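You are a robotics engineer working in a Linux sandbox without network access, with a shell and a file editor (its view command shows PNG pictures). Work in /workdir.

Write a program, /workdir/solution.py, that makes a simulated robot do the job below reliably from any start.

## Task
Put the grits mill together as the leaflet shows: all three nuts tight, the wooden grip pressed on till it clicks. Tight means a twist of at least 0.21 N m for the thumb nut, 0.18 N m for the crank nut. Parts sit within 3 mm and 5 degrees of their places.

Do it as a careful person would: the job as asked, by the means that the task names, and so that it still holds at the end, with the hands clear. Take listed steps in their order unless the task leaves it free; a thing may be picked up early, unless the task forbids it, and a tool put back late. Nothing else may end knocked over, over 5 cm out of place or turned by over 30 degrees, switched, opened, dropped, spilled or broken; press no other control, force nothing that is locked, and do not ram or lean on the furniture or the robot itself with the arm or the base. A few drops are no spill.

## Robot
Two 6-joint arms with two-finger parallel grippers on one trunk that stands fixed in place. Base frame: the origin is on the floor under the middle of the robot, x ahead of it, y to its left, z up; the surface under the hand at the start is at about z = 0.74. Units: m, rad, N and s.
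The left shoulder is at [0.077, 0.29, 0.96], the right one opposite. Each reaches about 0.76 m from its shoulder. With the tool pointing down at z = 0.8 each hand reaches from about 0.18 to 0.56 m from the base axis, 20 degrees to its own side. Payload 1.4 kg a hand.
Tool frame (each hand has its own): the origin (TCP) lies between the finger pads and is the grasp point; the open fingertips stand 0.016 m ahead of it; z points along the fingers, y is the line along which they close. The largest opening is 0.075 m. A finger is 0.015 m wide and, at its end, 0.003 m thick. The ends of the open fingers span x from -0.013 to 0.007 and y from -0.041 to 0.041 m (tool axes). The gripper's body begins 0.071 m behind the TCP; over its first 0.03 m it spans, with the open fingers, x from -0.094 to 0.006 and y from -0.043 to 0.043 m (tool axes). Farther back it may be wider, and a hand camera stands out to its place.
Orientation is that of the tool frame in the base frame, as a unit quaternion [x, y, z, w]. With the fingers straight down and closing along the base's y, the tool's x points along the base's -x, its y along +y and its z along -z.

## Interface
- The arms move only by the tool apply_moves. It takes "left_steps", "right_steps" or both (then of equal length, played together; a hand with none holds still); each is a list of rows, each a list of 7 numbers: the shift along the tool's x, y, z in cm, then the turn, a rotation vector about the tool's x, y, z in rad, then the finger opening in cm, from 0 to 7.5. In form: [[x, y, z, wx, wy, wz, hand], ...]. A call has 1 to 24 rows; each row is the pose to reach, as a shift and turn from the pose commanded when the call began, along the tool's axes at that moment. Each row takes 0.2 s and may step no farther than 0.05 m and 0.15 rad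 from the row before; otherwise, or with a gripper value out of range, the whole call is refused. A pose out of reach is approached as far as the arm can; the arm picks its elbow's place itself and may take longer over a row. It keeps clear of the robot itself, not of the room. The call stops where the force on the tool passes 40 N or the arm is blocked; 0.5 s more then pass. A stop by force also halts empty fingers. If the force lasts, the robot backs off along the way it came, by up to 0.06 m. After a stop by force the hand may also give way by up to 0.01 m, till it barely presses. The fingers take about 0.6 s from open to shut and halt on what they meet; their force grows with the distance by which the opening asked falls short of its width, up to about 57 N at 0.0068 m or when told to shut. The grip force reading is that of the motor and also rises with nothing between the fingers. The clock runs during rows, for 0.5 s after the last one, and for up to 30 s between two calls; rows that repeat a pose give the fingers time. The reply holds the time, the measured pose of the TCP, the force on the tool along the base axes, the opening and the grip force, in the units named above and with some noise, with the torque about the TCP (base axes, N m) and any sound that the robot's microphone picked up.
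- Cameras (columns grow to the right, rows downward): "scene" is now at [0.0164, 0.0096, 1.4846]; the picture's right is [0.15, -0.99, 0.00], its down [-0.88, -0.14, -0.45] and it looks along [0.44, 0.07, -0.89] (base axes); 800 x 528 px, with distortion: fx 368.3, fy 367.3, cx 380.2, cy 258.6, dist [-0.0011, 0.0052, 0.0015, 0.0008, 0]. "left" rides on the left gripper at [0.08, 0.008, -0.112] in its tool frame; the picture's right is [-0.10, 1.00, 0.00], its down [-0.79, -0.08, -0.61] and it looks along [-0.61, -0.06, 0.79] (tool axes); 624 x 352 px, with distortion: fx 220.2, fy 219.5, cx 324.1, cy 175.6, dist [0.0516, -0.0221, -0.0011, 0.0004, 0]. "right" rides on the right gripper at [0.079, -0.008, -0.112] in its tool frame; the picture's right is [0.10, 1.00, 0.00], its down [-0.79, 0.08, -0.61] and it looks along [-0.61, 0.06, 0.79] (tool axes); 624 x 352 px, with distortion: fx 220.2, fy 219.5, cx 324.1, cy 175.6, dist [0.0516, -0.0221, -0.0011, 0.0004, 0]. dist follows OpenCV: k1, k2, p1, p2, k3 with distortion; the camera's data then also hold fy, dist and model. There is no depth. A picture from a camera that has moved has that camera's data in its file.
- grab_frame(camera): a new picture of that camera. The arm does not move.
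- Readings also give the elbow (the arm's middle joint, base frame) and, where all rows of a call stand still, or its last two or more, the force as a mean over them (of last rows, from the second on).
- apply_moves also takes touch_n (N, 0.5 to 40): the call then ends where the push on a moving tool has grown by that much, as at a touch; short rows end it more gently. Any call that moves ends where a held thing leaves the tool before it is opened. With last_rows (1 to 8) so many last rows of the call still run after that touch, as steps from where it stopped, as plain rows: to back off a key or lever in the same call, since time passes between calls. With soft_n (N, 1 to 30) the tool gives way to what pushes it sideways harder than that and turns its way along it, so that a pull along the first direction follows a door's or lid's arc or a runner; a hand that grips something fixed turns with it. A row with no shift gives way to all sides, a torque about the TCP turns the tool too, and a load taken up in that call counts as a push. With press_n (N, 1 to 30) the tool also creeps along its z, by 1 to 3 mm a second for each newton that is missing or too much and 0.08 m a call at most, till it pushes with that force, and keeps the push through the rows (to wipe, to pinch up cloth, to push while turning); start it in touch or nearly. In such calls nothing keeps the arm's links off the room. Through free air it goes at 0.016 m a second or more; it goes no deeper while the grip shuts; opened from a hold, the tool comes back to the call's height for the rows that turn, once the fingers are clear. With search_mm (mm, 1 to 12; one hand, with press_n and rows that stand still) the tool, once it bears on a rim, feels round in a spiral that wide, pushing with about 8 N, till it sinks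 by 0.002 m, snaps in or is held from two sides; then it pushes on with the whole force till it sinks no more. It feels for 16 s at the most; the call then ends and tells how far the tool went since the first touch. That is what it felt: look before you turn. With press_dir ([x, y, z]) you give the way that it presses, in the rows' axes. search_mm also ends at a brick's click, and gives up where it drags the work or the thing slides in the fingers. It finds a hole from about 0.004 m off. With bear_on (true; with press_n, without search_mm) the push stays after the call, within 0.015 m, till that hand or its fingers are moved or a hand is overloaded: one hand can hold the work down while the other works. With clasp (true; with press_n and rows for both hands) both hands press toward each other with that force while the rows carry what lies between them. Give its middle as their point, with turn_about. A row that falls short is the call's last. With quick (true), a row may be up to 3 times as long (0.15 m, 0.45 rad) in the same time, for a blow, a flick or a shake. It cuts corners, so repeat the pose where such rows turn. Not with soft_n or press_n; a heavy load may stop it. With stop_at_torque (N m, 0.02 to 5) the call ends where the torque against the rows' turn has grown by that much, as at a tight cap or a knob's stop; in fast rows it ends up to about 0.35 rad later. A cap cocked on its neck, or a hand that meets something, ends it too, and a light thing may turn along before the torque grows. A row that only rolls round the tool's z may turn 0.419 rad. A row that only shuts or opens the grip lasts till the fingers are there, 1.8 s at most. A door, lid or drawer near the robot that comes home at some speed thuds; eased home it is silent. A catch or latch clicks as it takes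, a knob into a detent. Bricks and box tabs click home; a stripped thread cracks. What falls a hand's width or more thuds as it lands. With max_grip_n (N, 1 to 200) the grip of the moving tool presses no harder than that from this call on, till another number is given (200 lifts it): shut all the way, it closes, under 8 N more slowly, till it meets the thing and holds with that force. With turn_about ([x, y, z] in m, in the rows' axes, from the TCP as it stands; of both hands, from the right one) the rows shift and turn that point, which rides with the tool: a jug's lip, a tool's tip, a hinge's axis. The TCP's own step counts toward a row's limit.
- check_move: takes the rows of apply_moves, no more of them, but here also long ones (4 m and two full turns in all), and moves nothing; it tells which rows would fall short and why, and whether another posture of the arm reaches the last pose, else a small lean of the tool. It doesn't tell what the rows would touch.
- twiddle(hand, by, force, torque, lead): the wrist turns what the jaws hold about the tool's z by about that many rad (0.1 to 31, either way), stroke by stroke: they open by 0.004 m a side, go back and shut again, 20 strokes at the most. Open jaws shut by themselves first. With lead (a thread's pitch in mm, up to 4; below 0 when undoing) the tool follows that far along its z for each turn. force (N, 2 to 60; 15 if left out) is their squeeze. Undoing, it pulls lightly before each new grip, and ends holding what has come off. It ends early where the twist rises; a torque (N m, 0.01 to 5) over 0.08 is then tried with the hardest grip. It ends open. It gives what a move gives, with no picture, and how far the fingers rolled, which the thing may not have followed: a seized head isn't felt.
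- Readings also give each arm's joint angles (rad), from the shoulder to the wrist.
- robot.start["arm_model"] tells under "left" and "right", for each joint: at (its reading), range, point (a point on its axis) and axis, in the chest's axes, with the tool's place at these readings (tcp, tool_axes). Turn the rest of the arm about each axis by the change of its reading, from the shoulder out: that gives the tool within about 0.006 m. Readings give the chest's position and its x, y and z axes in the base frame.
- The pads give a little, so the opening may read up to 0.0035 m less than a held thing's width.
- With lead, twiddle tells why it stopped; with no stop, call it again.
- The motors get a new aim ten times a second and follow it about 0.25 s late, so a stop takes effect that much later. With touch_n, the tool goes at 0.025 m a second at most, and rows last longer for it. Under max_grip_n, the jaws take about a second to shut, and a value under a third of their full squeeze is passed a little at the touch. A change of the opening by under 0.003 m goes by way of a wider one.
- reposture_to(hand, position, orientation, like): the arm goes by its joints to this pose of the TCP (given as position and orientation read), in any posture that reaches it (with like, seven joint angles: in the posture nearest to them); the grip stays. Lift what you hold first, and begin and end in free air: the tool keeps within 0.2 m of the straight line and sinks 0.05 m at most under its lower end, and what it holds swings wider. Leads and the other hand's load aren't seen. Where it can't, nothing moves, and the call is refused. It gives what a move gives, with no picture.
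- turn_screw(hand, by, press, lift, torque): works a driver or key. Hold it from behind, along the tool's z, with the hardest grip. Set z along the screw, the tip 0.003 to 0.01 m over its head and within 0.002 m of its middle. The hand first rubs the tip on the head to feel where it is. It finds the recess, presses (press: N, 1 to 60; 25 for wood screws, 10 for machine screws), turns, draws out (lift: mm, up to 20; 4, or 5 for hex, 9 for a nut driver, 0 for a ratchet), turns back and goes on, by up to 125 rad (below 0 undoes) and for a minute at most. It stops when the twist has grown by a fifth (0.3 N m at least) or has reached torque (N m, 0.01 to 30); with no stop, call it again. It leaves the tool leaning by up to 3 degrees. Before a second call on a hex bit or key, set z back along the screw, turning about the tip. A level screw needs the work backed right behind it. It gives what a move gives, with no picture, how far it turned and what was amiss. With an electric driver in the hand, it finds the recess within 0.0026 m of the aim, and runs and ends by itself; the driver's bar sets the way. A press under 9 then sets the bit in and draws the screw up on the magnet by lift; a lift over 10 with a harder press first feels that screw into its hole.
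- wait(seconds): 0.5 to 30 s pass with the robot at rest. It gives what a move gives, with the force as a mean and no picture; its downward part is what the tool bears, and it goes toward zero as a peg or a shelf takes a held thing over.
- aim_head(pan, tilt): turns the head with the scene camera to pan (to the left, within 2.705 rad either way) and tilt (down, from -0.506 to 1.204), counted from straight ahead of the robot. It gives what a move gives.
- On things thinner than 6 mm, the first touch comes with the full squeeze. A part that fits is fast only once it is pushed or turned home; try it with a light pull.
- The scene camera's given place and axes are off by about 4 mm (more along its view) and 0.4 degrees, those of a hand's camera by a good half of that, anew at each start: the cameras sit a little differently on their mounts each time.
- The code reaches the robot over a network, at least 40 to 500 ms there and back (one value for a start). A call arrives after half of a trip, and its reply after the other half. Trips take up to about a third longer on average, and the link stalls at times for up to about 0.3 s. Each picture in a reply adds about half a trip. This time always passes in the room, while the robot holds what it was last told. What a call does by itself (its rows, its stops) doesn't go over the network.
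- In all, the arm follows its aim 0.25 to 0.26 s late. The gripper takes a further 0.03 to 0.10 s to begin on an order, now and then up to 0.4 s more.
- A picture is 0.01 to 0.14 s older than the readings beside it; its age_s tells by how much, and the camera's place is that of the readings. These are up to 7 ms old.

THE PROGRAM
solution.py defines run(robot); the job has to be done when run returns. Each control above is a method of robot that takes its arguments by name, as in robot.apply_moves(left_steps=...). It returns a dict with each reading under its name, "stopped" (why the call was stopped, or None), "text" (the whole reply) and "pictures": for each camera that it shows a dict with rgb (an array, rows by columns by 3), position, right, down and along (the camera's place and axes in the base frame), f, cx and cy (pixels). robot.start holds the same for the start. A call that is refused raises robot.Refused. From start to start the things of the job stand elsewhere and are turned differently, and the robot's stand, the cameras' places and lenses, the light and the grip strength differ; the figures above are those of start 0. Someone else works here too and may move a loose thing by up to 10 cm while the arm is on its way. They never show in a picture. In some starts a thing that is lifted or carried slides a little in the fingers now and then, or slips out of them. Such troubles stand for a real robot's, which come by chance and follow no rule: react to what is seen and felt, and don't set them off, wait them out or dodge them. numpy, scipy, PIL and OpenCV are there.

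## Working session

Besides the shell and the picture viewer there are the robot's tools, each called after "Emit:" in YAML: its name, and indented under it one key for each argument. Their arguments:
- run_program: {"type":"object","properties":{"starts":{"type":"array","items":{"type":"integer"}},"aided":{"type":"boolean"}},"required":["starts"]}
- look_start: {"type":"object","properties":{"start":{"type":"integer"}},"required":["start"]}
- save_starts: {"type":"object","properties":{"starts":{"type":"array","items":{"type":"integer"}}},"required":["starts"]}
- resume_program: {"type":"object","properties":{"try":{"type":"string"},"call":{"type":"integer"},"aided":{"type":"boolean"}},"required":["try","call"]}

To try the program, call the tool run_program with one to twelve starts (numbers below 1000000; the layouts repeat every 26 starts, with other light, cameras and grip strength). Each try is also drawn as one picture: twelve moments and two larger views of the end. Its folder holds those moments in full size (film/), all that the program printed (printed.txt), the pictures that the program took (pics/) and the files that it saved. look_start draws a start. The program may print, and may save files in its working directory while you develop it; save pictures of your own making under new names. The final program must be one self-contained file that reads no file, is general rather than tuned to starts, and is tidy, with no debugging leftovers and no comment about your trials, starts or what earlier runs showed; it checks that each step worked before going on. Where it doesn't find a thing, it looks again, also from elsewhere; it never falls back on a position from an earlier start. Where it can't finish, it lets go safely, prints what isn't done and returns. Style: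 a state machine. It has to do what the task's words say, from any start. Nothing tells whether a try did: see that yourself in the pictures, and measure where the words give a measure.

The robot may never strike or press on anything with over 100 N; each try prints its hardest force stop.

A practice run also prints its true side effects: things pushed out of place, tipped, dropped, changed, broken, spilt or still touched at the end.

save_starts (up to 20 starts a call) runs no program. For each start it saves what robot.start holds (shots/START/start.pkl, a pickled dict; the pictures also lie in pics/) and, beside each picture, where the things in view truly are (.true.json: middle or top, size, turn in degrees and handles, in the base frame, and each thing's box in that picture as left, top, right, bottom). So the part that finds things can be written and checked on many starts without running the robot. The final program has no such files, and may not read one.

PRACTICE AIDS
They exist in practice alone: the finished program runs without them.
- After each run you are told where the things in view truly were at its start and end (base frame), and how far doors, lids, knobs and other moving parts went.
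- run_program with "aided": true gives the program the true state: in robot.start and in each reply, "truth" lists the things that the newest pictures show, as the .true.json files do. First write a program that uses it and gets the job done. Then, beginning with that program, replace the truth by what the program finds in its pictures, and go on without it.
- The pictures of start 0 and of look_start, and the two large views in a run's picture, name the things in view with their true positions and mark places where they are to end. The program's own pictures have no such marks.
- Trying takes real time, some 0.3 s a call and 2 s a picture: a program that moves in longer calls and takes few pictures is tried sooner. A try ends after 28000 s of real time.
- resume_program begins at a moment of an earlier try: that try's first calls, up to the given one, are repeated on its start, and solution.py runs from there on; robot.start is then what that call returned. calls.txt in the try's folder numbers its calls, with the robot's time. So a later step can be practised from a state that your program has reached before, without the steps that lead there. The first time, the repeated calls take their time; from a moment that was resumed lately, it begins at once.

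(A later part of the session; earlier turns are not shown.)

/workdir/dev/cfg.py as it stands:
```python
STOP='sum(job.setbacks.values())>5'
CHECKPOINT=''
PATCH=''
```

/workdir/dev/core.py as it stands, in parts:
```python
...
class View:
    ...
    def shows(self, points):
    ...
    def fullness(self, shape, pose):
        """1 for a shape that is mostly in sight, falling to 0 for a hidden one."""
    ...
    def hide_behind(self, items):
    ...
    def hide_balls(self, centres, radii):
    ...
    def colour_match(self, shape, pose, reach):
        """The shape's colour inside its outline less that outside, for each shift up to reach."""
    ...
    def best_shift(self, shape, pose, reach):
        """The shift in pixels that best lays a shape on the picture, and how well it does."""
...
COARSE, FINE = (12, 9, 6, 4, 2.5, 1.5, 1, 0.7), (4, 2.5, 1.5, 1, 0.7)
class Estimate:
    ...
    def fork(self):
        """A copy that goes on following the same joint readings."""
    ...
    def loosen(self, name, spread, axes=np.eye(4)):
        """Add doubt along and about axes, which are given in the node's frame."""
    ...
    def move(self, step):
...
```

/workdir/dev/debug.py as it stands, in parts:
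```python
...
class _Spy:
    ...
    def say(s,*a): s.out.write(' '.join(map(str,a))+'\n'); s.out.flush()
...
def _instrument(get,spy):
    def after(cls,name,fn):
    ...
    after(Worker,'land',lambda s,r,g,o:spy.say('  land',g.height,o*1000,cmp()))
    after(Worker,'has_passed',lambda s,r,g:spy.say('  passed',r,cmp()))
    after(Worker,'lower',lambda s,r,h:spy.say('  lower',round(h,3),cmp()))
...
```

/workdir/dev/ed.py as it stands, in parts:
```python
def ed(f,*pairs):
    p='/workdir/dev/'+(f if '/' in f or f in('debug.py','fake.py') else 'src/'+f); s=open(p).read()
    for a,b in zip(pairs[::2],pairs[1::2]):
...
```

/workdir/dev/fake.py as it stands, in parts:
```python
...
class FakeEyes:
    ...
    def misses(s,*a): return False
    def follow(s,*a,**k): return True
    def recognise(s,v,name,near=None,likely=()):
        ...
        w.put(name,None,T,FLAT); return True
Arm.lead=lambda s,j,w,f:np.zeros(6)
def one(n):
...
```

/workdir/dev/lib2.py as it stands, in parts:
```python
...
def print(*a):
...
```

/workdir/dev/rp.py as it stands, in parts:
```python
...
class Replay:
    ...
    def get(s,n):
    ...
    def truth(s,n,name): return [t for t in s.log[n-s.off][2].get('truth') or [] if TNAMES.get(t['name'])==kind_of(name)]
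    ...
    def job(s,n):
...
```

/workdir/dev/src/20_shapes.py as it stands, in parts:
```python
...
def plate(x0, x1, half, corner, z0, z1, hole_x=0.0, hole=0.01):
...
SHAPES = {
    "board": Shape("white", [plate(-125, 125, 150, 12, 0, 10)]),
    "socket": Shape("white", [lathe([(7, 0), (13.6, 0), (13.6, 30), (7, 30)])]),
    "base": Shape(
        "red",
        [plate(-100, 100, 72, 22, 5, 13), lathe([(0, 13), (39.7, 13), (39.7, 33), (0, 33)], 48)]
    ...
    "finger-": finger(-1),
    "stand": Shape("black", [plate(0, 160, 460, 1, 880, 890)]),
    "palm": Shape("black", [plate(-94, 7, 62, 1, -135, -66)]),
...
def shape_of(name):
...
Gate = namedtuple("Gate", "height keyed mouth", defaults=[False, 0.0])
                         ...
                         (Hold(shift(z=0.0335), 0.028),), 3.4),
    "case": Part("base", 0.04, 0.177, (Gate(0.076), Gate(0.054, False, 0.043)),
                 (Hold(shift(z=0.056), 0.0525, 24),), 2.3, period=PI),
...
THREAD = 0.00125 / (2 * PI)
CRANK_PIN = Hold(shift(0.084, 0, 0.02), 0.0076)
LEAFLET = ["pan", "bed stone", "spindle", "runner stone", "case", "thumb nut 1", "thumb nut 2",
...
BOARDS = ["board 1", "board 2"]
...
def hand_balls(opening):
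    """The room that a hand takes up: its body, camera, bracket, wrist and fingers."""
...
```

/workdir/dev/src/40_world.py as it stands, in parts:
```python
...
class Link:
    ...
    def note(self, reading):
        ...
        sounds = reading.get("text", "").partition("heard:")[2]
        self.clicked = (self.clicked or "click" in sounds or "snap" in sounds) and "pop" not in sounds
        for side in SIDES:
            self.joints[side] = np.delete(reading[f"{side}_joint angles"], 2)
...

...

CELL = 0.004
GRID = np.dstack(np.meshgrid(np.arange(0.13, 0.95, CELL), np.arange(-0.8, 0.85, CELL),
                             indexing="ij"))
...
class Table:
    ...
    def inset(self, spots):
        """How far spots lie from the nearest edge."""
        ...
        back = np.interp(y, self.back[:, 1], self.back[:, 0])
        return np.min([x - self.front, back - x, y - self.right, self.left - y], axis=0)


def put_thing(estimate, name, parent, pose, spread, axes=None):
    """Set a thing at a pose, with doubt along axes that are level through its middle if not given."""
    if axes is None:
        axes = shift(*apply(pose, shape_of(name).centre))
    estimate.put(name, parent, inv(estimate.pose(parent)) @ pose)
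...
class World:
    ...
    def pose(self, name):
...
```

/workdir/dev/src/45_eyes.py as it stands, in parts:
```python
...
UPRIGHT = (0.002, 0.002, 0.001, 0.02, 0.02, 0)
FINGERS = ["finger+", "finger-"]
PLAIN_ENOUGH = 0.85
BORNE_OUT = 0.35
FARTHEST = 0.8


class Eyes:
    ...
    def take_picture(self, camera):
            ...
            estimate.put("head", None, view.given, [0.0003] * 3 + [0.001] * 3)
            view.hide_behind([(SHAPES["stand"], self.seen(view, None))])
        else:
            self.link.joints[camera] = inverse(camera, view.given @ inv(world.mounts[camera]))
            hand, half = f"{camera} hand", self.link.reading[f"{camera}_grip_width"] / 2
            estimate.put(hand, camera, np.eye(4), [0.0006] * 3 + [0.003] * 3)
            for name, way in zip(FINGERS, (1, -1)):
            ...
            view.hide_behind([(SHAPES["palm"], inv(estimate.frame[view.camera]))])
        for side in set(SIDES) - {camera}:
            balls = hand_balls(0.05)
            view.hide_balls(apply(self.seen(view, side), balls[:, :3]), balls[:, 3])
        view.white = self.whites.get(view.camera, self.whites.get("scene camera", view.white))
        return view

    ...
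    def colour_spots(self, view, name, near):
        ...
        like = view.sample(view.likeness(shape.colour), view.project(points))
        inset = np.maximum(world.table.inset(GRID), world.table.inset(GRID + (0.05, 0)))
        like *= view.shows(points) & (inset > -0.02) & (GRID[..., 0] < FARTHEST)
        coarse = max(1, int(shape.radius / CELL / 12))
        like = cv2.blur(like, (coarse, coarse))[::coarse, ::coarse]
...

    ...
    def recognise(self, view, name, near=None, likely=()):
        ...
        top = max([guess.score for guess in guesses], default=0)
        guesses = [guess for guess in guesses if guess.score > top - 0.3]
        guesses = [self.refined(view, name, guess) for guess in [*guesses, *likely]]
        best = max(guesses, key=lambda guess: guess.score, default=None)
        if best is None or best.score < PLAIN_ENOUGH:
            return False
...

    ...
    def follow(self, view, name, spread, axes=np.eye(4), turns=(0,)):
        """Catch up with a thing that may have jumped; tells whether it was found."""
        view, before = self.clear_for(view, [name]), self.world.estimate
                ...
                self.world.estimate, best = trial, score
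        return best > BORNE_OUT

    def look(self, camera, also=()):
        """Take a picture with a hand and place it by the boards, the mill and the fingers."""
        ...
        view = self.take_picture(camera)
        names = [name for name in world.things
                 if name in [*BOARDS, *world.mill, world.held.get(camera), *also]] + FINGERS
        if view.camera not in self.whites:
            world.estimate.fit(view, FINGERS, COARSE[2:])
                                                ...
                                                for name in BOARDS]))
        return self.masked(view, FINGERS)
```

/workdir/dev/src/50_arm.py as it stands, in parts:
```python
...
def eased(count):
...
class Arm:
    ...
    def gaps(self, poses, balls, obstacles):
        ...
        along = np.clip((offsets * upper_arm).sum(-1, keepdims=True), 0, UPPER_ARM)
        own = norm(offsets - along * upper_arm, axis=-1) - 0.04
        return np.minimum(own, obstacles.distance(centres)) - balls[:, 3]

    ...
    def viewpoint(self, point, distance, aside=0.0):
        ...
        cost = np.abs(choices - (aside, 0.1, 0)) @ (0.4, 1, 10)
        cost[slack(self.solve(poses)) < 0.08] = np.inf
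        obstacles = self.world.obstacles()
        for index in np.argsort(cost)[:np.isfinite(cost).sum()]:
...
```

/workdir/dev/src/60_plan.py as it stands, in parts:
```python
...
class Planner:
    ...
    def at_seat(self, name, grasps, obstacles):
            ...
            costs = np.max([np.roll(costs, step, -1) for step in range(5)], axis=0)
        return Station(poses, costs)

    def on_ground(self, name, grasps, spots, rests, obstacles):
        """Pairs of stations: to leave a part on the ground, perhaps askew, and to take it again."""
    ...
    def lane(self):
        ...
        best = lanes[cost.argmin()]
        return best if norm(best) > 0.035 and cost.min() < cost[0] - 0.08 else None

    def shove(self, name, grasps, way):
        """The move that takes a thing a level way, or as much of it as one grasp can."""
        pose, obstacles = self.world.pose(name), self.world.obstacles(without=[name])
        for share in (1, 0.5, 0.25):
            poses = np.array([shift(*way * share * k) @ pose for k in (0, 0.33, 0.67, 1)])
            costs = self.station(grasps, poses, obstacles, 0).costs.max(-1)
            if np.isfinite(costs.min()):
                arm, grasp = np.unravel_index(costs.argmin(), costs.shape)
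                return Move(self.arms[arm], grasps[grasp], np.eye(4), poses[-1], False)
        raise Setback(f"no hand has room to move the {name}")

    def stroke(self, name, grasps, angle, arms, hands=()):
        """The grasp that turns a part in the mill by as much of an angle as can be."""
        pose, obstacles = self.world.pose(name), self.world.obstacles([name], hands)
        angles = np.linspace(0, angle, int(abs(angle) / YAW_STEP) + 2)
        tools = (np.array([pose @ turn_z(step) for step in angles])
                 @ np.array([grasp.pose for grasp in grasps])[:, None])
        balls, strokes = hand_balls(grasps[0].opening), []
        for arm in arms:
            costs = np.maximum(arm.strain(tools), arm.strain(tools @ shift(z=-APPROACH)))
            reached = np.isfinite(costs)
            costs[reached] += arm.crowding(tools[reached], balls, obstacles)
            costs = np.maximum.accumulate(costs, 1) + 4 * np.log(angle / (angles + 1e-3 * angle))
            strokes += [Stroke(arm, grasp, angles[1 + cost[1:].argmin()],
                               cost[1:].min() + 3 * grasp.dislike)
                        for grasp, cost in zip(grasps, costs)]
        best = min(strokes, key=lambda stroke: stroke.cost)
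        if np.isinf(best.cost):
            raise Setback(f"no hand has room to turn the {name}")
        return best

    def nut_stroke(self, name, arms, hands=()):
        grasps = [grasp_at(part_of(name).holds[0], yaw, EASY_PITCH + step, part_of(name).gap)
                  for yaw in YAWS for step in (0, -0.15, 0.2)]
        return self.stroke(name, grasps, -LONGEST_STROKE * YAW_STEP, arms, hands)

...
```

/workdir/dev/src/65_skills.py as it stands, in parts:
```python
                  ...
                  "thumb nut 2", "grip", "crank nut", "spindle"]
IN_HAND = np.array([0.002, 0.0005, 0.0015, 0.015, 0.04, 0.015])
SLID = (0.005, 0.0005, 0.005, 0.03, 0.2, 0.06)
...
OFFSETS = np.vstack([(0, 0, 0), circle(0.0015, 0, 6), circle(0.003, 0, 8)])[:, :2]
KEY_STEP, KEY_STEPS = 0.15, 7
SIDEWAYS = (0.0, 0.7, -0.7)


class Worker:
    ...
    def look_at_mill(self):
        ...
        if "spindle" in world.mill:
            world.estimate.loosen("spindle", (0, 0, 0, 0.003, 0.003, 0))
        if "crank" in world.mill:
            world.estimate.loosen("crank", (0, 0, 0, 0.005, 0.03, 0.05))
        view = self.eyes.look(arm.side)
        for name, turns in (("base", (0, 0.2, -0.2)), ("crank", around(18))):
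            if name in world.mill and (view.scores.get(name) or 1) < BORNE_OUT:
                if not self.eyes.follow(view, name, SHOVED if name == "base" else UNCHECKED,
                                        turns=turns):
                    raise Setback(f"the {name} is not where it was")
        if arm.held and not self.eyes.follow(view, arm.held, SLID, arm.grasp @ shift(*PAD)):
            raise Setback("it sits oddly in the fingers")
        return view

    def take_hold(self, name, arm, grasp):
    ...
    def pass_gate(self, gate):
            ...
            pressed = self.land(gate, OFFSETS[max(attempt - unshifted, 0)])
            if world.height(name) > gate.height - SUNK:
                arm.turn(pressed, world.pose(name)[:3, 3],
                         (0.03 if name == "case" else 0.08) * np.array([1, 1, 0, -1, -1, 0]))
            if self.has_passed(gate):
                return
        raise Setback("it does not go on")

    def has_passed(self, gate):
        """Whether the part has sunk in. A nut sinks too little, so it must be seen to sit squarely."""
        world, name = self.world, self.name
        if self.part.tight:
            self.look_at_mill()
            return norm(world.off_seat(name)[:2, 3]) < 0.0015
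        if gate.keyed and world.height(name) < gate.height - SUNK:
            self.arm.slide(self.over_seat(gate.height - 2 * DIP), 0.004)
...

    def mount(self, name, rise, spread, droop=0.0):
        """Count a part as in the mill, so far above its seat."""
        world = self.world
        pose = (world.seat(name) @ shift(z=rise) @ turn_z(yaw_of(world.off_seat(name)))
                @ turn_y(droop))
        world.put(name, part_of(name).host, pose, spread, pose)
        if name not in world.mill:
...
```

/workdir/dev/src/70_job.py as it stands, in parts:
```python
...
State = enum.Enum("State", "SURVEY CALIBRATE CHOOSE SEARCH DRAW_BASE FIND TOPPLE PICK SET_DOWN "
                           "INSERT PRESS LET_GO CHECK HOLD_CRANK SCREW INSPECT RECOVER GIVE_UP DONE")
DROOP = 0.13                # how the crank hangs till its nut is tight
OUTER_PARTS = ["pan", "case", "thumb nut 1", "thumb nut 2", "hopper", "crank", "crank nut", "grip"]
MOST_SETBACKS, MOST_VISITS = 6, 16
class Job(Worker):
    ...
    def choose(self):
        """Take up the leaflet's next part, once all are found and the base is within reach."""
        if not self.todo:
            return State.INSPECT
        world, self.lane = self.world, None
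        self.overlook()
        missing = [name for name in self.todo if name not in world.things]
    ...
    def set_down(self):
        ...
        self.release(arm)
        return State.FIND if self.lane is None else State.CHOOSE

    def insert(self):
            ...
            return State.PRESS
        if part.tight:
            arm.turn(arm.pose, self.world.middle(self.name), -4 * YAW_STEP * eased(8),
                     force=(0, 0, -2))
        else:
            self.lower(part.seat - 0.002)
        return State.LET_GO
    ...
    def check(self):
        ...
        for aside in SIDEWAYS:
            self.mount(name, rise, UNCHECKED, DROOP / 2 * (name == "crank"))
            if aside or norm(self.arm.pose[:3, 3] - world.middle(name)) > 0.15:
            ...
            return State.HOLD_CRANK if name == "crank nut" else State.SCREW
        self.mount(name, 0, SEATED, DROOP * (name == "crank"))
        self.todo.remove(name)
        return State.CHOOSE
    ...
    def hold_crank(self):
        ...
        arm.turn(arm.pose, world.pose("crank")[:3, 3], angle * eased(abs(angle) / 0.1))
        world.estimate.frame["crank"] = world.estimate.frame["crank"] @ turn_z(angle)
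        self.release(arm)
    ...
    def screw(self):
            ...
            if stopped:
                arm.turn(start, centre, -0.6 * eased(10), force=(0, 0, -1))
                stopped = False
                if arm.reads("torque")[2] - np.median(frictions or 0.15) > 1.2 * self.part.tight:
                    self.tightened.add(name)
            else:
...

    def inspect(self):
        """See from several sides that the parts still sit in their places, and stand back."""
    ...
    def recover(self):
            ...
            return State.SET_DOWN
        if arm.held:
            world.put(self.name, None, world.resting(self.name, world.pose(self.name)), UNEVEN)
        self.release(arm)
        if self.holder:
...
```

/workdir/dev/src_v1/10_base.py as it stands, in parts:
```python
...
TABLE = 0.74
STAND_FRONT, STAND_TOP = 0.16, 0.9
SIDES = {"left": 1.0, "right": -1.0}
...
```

```bash
cd /workdir/dev; python - <<'E'
from ed import ed
ed('10_base.py','STAND_FRONT, STAND_TOP = 0.16, 0.9','STAND_FRONT, STAND_TOP = 0.172, 0.872       # the robot\'s stand and the room that it wants')
ed('20_shapes.py','plate(0, 160, 460, 1, 880, 890)','*(np.add(plate(0, 161, 23, 0.01, 797, 859), (0, y, 0))\n                               for y in range(-437, 460, 46))',
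 'Gate(0.054, False, 0.043)','Gate(0.055, False, 0.043)',
 'CRANK_PIN = ','DROOP = 0.14                # how the crank hangs till its nut is tight\nBEARING = shift(z=0.018)    # the point of the spindle about which it can lean\nCRANK_PIN = ')
ed('20_shapes.py','[*(np.add(plate(0, 161, 23, 0.01, 797, 859), (0, y, 0))\n                               for y in range(-437, 460, 46))]','[np.add(plate(0, 161, 23, 0.01, 797, 859, 80), (0, y, 0))\n                             for y in range(-437, 460, 46)]')
ed('40_world.py','''        return np.min([x - self.front, back - x, y - self.right, self.left - y], axis=0)
''','''        return np.min([x - self.front, back - x, y - self.right, self.left - y], axis=0)

    def bears(self, spots):
        """Whether things may lie at spots; the robot's stand may hide the front of the table."""
        return (np.maximum(self.inset(spots), self.inset(spots + (0.06, 0))) > 0) & (
            spots[..., 0] < FARTHEST)
''','CELL = 0.004\n','CELL, FARTHEST = 0.004, 0.8\n',
'''        self.clicked = (self.clicked or "click" in sounds or "snap" in sounds) and "pop" not in sounds
''','''        self.clicked |= "click" in sounds or "snap" in sounds
        self.clicked &= "pop" not in sounds
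''')
ed('45_eyes.py','FARTHEST = 0.8\n','SWINGING = ["crank", "grip"]\n',
'''            view.hide_behind([(SHAPES["stand"], self.seen(view, None))])
''','',
'''        for side in set(SIDES) - {camera}:
            balls = hand_balls(0.05)
            view.hide_balls(apply(self.seen(view, side), balls[:, :3]), balls[:, 3])
''','''        view.hide_behind([(SHAPES["stand"], self.seen(view, None))])
        for side in set(SIDES) - {camera}:
            balls = hand_balls(round(self.link.reading[f"{side}_grip_width"], 2))
            view.hide_balls(apply(self.seen(view, side), balls[:, :3]), balls[:, 3] + 0.012)
''',
'''        inset = np.maximum(world.table.inset(GRID), world.table.inset(GRID + (0.05, 0)))
        like *= view.shows(points) & (inset > -0.02) & (GRID[..., 0] < FARTHEST)
''','''        like *= view.shows(points) & world.table.bears(GRID)
''',
'''        best = max(guesses, key=lambda guess: guess.score, default=None)
''','''        guesses = [guess for guess in guesses
                   if world.table.bears(apply(guess.pose, shape_of(name).centre)[:2])]
        best = max(guesses, key=lambda guess: guess.score, default=None)
''',
'''        """Catch up with a thing that may have jumped; tells whether it was found."""''','''        """Catch up with a thing that may have jumped; gives its score."""''',
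'''        return best > BORNE_OUT

''','''        return best

    def find_crank(self, view):
        """Find which way the crank has swung and how it droops; gives its and the grip's scores."""
        world, shape = self.world, SHAPES["crank"]
        names = [name for name in SWINGING if name in world.mill]
        view, to_camera = self.clear_for(view, names), self.seen(view, None)
        poses = [world.seat("crank") @ turn_z(yaw) @ turn_y(droop)
                 for yaw in yaw_of(world.off_seat("crank")) + around(72) for droop in (0, DROOP)]

        def merit(pose):
            seen = to_camera @ pose
            return view.best_shift(shape, seen, 4)[1] * view.fullness(shape, seen)

        def fitted(pose):
            trial = world.estimate.fork()
            put_thing(trial, "crank", "spindle", pose, SWUNG, pose)
            trial.fit(view, names, COARSE[2:])
            scores, seen = self.scores(trial, view, names), to_camera @ trial.pose("crank")
            score = 1.3 * (scores["crank"] or 0) + 0.7 * view.colour_match(shape, seen, 0)[0, 0]
            return score * view.fullness(shape, seen), trial, scores

        in_sight = view.fullness(shape, to_camera @ poses[0])
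        trials = [fitted(pose) for pose in poses[:2]]
        if max(trial[0] for trial in trials) < 1.1 * max(in_sight, 0.6):
            others = map(fitted, sorted(poses[2:], key=merit)[-3:])
            trials += [trial for trial in others if trial[0] > PLAIN_ENOUGH]
        score, estimate, scores = max(trials, key=lambda trial: trial[0])
        if score < 0.85 * PLAIN_ENOUGH * max(in_sight, 0.5):
            return dict.fromkeys(names, 0.0 if in_sight > 0.6 else None)
        world.estimate = estimate
        return scores

''',
'FINGERS = ["finger+"','SWUNG = (0.0005, 0.0005, 0.0006, 0.015, 0.03, 0.06)\nFINGERS = ["finger+"',
'''        names = [name for name in world.things
                 if name in [*BOARDS, *world.mill, world.held.get(camera), *also]] + FINGERS
''','''        fixed = [name for name in world.mill if name not in SWINGING]
        names = [name for name in world.things
                 if name in [*BOARDS, *fixed, world.held.get(camera), *also]] + FINGERS
''',
'''        return self.masked(view, FINGERS)''','''        view = self.masked(view, FINGERS)
        if "crank" in world.mill and view.shows(self.seen(view, "crank")[:3, 3]):
            view.scores |= self.find_crank(view)
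        return view''')
ed('45_eyes.py','if "crank" in world.mill and view.shows(self.seen(view, "crank")[:3, 3]):','if "crank" in world.mill and self.in_view(view, ["hopper", "crank"]):')
ed('50_arm.py','axis=-1) - 0.04\n','axis=-1) - 0.06\n',
'''        cost[slack(self.solve(poses)) < 0.08] = np.inf
''','''        sight = (poses @ self.world.mounts[self.side])[:, :3, 3] - point
        cost += 2 * (point[0] + sight[:, 0] / np.maximum(sight[:, 2], 0.01) * (STAND_TOP - point[2])
                     < STAND_FRONT + 0.01)
        cost[slack(self.solve(poses)) < 0.08] = np.inf
''')
ed('60_plan.py','''        return Station(poses, costs)

    def on_ground''','''        slant = np.array([[tilt_of(grasp.pose @ turn_x(PI))] for grasp in grasps])
        return Station(poses, costs + 8 * bool(part.tight) * np.maximum(slant - 0.4, 0))

    def on_ground''',
'''    def nut_stroke(self, name, arms, hands=()):''','''    def nut_stroke(self, name, arms, hands=(), steps=LONGEST_STROKE):''',
'-LONGEST_STROKE * YAW_STEP, arms','-steps * YAW_STEP, arms')
ed('65_skills.py',
'''            world.estimate.loosen("spindle", (0, 0, 0, 0.003, 0.003, 0))
        if "crank" in world.mill:
            world.estimate.loosen("crank", (0, 0, 0, 0.005, 0.03, 0.05))
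        view = self.eyes.look(arm.side)
        for name, turns in (("base", (0, 0.2, -0.2)), ("crank", around(18))):
            if name in world.mill and (view.scores.get(name) or 1) < BORNE_OUT:
                if not self.eyes.follow(view, name, SHOVED if name == "base" else UNCHECKED,
                                        turns=turns):
                    raise Setback(f"the {name} is not where it was")
        if arm.held and not self.eyes.follow(view, arm.held, SLID, arm.grasp @ shift(*PAD)):
            raise Setback("it sits oddly in the fingers")
        return view
''','''            world.estimate.loosen("spindle", LEANT * (1 if "crank" in world.mill else 0.25), BEARING)
        view = self.eyes.look(arm.side)
        scores = [view.scores[name] for name in LARGE_PARTS
                  if name in world.mill and view.scores.get(name) is not None]
        if max(scores, default=1) < BORNE_OUT:
            if self.eyes.follow(view, "base", SHOVED, turns=(0, 0.2, -0.2)) < BORNE_OUT + 0.15:
                raise Setback("the base is not where it was")
        if view.scores.get("crank") == 0:
            raise Setback("the crank is not where it was")
        if arm.held and self.eyes.follow(view, arm.held, SLID, arm.grasp @ shift(*PAD)) < BORNE_OUT:
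            raise Setback("it sits oddly in the fingers")
        return view
''',
'IN_HAND = ','LARGE_PARTS = ["base", "pan", "runner stone", "case", "hopper"]\nLEANT = np.array([0, 0, 0, 0.012, 0.012, 0])\nIN_HAND = ',
'KEY_STEP, KEY_STEPS = 0.15, 7\n','KEY_STEP, KEY_STEPS = 0.15, 7\nFIRST_TURN, TRIAL_PULL = 0.7, 0.012\n',
'''            if world.height(name) > gate.height - SUNK:
                arm.turn(pressed, world.pose(name)[:3, 3],
                         (0.03 if name == "case" else 0.08) * np.array([1, 1, 0, -1, -1, 0]))
            if self.has_passed(gate):
                return
''','''            if self.takes_thread(gate, pressed) if self.part.tight else self.sinks_in(gate, pressed):
                return
''',
'''    def has_passed(self, gate):
        """Whether the part has sunk in. A nut sinks too little, so it must be seen to sit squarely."""
        world, name = self.world, self.name
        if self.part.tight:
            self.look_at_mill()
            return norm(world.off_seat(name)[:2, 3]) < 0.0015
''','''    def takes_thread(self, gate, pressed):
        """Turn a nut a little and try it with a light pull; one that comes away is turned back."""
        world, arm, name = self.world, self.arm, self.name
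        arm.turn(pressed, world.pose(name)[:3, 3], -FIRST_TURN * eased(5))
        low = world.height(name)
        arm.slide(shift(z=TRIAL_PULL) @ arm.pose, 0.006)
        if world.height(name) < low + 0.45 * TRIAL_PULL:
            arm.relax()
            return True
        arm.slide(self.over_seat(gate.height + HOVER, FIRST_TURN))
        return False

    def sinks_in(self, gate, pressed):
        """Wiggle a part that has not sunk in yet; tells whether it has then."""
        world, name = self.world, self.name
        if world.height(name) > gate.height - SUNK:
            self.arm.turn(pressed, world.pose(name)[:3, 3],
                          (0.03 if name == "case" else 0.08) * np.array([1, 1, 0, -1, -1, 0]))
''',
'''    def mount(self, name, rise, spread, droop=0.0):''','''    def wring(self, start, centre, friction):
        """Turn a nut on till it is well tight or proves to run free; gives the greatest twist."""
        arm, tight, twist = self.arm, self.part.tight, 0.0
        for stage in range(3):
            arm.turn(start, centre, -0.55 * eased(9) if stage == 0
                     else -0.2 - 0.35 * (stage + eased(5)), force=(0, 0, -1))
            twist = max(twist, arm.reads("torque")[2] - friction)
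            if not 0.5 * tight < twist < 2 * tight:
                break
        return twist

    def mount(self, name, rise, spread):''',
'''        pose = (world.seat(name) @ shift(z=rise) @ turn_z(yaw_of(world.off_seat(name)))
                @ turn_y(droop))
''','''        pose = world.seat(name) @ shift(z=rise) @ turn_z(yaw_of(world.off_seat(name)))
''')
ed('65_skills.py','''        for stage in range(3):
            arm.turn(start, centre, -0.55 * eased(9) if stage == 0
                     else -0.2 - 0.35 * (stage + eased(5)), force=(0, 0, -1))
''','''        for done, more in ((0, 0.55), (0.55, 0.35), (0.9, 0.3)):
            arm.turn(start, centre, -done - more * eased(more / 0.06), force=(0, 0, -1))
''')
ed('70_job.py','''"INSERT PRESS LET_GO CHECK HOLD_CRANK SCREW INSPECT RECOVER GIVE_UP DONE")
DROOP = 0.13                # how the crank hangs till its nut is tight
''','''"INSERT PRESS LET_GO CHECK HOLD_CRANK SCREW STRAIGHTEN INSPECT "
                           "RECOVER GIVE_UP DONE")
''',
'''        if not self.todo:
            return State.INSPECT
''','''        if not self.todo:
            return State.STRAIGHTEN
''',
'''        if part.tight:
            arm.turn(arm.pose, self.world.middle(self.name), -4 * YAW_STEP * eased(8),
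                     force=(0, 0, -2))
        else:
''','''        if not part.tight:
''',
'self.mount(name, rise, UNCHECKED, DROOP / 2 * (name == "crank"))','self.mount(name, rise, UNCHECKED)',
'''        self.mount(name, 0, SEATED, DROOP * (name == "crank"))
''','''        if name != "crank":
            self.mount(name, 0, SEATED)
''',
'world.estimate.frame["crank"] @ turn_z(angle)','turn_z(angle) @ world.estimate.frame["crank"]',
'''                arm.turn(start, centre, -0.6 * eased(10), force=(0, 0, -1))
                stopped = False
                if arm.reads("torque")[2] - np.median(frictions or 0.15) > 1.2 * self.part.tight:
''','''                stopped = False
                if self.wring(start, centre, np.median(frictions or 0.1)) > 1.25 * self.part.tight:
''',
'''    def inspect(self):''','''    def straighten(self):
        """Set the spindle upright in its bearing; the push on the grip leaves it leaning."""
        world, self.name = self.world, "crank nut"

        def miss():
            lean = apply(inv(world.pose("base")), world.middle(self.name))[:2]
            return np.r_[-world.pose("base")[:2, :2] @ lean, 0]

        tries = self.visits[self.name, State.STRAIGHTEN]
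        if tries > 2 or (tries and norm(miss()) < 0.0015):
            return State.INSPECT
        arm, grasp, _, _ = self.planner.nut_stroke(self.name, self.arms, steps=1)
        self.take_hold(self.name, arm, grasp)
        for _ in range(4):
            self.look_at_mill()
            if norm(miss()) < 0.0007:
                break
            arm.nudge(world.middle(self.name), miss())
        self.release(arm)
        self.look_at_mill()
        return State.STRAIGHTEN

    def inspect(self):''',
'''        if arm.held:
            world.put(self.name, None, world.resting(self.name, world.pose(self.name)), UNEVEN)
''','''        if arm.held and self.move.final and norm(world.off_seat(self.name)[:2, 3]) < 0.01:
            self.mount(self.name, 0.006 * bool(self.part.tight), UNCHECKED)
        elif arm.held:
            world.put(self.name, None, world.resting(self.name, world.pose(self.name)), UNEVEN)
''',
'''        return State.FIND if self.lane is None else State.CHOOSE''','''        return State.FIND if self.lane is None and target is not self.origin else State.CHOOSE''')
ed('70_job.py','''        if not self.todo:
            return State.STRAIGHTEN
''','''        if not self.todo:
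            self.name = "spindle"
            return State.STRAIGHTEN
''','''        world, self.name = self.world, "crank nut"
''','''        world, nut = self.world, "crank nut"
''','lean = apply(inv(world.pose("base")), world.middle(self.name))','lean = apply(inv(world.pose("base")), world.middle(nut))',
'''nut_stroke(self.name, self.arms, steps=1)
        self.take_hold(self.name, arm, grasp)''','''nut_stroke(nut, self.arms, steps=1)
        self.take_hold(nut, arm, grasp)''','arm.nudge(world.middle(self.name), miss())','arm.nudge(world.middle(nut), miss())')
ed('debug.py',"after(Worker,'has_passed',lambda s,r,g:spy.say('  passed',r,cmp()))","for f in('takes_thread','sinks_in'): after(Worker,f,lambda s,r,g,p:spy.say('  passed',r,cmp()))\n    after(Eyes,'find_crank',lambda s,r,v:spy.say('   crank',round(r['crank'] or -1,2),cmp('crank')))\n    after(Arm,'nudge',lambda s,r,p,m:get().state is State.STRAIGHTEN and spy.say('  nudge',m*1000,cmp('crank nut')))")
ed('fake.py','def follow(s,*a,**k): return True','def follow(s,*a,**k): return 1','Arm.lead=lambda','Worker.takes_thread=lambda *a:True\nArm.lead=lambda')
E
./build.sh
cat > t_k.py <<'E'
from rp import *
import glob,time
core.print=lambda *a:None
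def one(run):
    r=Replay(run); out=[]; t0=time.time()
    first=min([n for n in r.cks if 'crank' in r.job(n).world.mill] or [1e9]); ns=[i for i,(c,k,e) in enumerate(r.log) if i>first and c=='grab_frame' and k['camera']!='scene']
    if not ns: return run
    j=r.job(first); w=j.world; good=None; k=0
    for n in ns:
        if n-max(c for c in r.cks if c<n)>14: continue
        j=r.job(n-1); w=j.world
        if 'crank' not in w.mill: continue
        if good is not None: w.estimate.frame['crank']=good
        r.n=n-1; j.link.note(r.get(n-1)); cam=r.log[n][1]['camera']; w.estimate.loosen('spindle',LEANT,BEARING)
        v=j.eyes.look(cam); t=r.truth(n,'crank'); s=v.scores.get('crank'); good=w.estimate.frame['crank']; k+=1
        if s is None: out.append('-'); continue
        if not t: out.append(f'{n}:{s:.2f}?'); continue
        t=t[0]; dy=np.degrees(wrap(yaw_of(w.pose('crank'))-np.radians(t['yaw']))); dz=(w.middle('crank')[2]-t['centre'][2])*1000
        out.append(f'{s*100:.0f}'+(f'({n}:y{dy:.0f},z{dz:.0f})' if abs(dy)>3 or abs(dz)>1.6 or s<.4 else ''))
    return f'{run} {(time.time()-t0)/k:.1f}s '+' '.join(out)
from multiprocessing import Pool
cv2.setNumThreads(1)
for x in Pool(2).imap(one,sys.argv[1:]): print(x,flush=True)
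E
time OMP_NUM_THREADS=1 python t_k.py $(ls ../runs | grep ^019_)
```

```text
multiprocessing.pool.RemoteTraceback: 
"""
Traceback (most recent call last):
  File "/workdir/dev/t_k.py", line 14, in one
    r.n=n-1; j.link.note(r.get(n-1)); cam=r.log[n][1]['camera']; w.estimate.loosen('spindle',LEANT,BEARING)
             ~~~~~~~~~~~^^^^^^^^^^^^
  File "/workdir/dev/core.py", line 755, in note
    self.joints[side] = np.delete(reading[f"{side}_joint angles"], 2)
                                  ~~~~~~~^^^^^^^^^^^^^^^^^^^^^^^^
KeyError: 'left_joint angles'
"""

The above exception was the direct cause of the following exception:

Traceback (most recent call last):
  File "/workdir/dev/t_k.py", line 23, in <module>
    for x in Pool(2).imap(one,sys.argv[1:]): print(x,flush=True)
             ~~~~~~~~~~~~^^^^^^^^^^^^^^^^^^
KeyError: 'left_joint angles'

real	0m15.334s
user	0m29.146s
sys	0m0.470s
```

```bash
cd /workdir/dev; ls; wc -l src/*; cat build.sh dbg.sh; cat t_k.py
```

```text
ba.py
bm.py
build.sh
c1.py
c2.py
cfg.py
ck.py
cmds.py
core.py
data.py
dbg.sh
debug.py
dims.json
dump.py
ed.py
fake.py
fr.py
fr2.py
geo.py
ims.py
j4.py
key.py
kin.py
lay.py
lg.py
lib0.py
lib1.py
lib2.py
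mont.py
nutlog.py
o.sh
plot.py
pr1.py
pr2.py
pr3.py
pr4.py
pr5.py
pr6.py
rp.py
show.py
src
src_v1
stat.py
t1.py
t10.py
t11.py
t12.py
t13.py
t14.py
t15.py
t16.py
t2.py
t3.py
t4.py
t5.py
t6.py
t7.py
t8.py
t9.py
t_b.py
t_c.py
t_f1.py
t_f2.py
t_h.py
t_k.py
t_n.py
t_n2.py
t_s.py
t_t.py
tr.py
truthlib.py
vis.py
   171 src/10_base.py
   259 src/20_shapes.py
   307 src/30_view.py
   185 src/40_world.py
   285 src/45_eyes.py
   271 src/50_arm.py
   240 src/60_plan.py
   239 src/65_skills.py
   345 src/70_job.py
  2302 total
#!/bin/bash
# usage: build.sh [extra files appended]
cd /workdir
python - "$@" <<'P'
import sys,glob
parts=[open(f).read().strip('\n') for f in sorted(glob.glob('dev/src/*.py'))]
core='\n\n\n'.join(parts)+'\n'
open('dev/core.py','w').write(core)
open('solution.py','w').write(core+''.join('\n\n'+open(f).read() for f in sys.argv[1:]))
P
#!/bin/bash
# usage: dbg.sh [STOP-expr] [try call] [patch]
cd /workdir
python - "$@" <<'P'
import sys,pickle,base64
a=sys.argv[1:]+['']*4
ck=base64.b64encode(pickle.load(open(f'runs/{a[1]}/cks.pkl','rb'))[int(a[2])]).decode() if a[1] else ''
open('dev/cfg.py','w').write(f'STOP={a[0] or "False"!r}\nCHECKPOINT={ck!r}\nPATCH={a[3]!r}\n')
P
dev/build.sh dev/truthlib.py dev/cfg.py dev/debug.py
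from rp import *
import glob,time
core.print=lambda *a:None
def one(run):
    r=Replay(run); out=[]; t0=time.time()
    first=min([n for n in r.cks if 'crank' in r.job(n).world.mill] or [1e9]); ns=[i for i,(c,k,e) in enumerate(r.log) if i>first and c=='grab_frame' and k['camera']!='scene']
    if not ns: return run
    j=r.job(first); w=j.world; good=None; k=0
    for n in ns:
        if n-max(c for c in r.cks if c<n)>14: continue
        j=r.job(n-1); w=j.world
        if 'crank' not in w.mill: continue
        if good is not None: w.estimate.frame['crank']=good
        r.n=n-1; j.link.note(r.get(n-1)); cam=r.log[n][1]['camera']; w.estimate.loosen('spindle',LEANT,BEARING)
        v=j.eyes.look(cam); t=r.truth(n,'crank'); s=v.scores.get('crank'); good=w.estimate.frame['crank']; k+=1
        if s is None: out.append('-'); continue
        if not t: out.append(f'{n}:{s:.2f}?'); continue
        t=t[0]; dy=np.degrees(wrap(yaw_of(w.pose('crank'))-np.radians(t['yaw']))); dz=(w.middle('crank')[2]-t['centre'][2])*1000
        out.append(f'{s*100:.0f}'+(f'({n}:y{dy:.0f},z{dz:.0f})' if abs(dy)>3 or abs(dz)>1.6 or s<.4 else ''))
    return f'{run} {(time.time()-t0)/k:.1f}s '+' '.join(out)
from multiprocessing import Pool
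cv2.setNumThreads(1)
for x in Pool(2).imap(one,sys.argv[1:]): print(x,flush=True)
```

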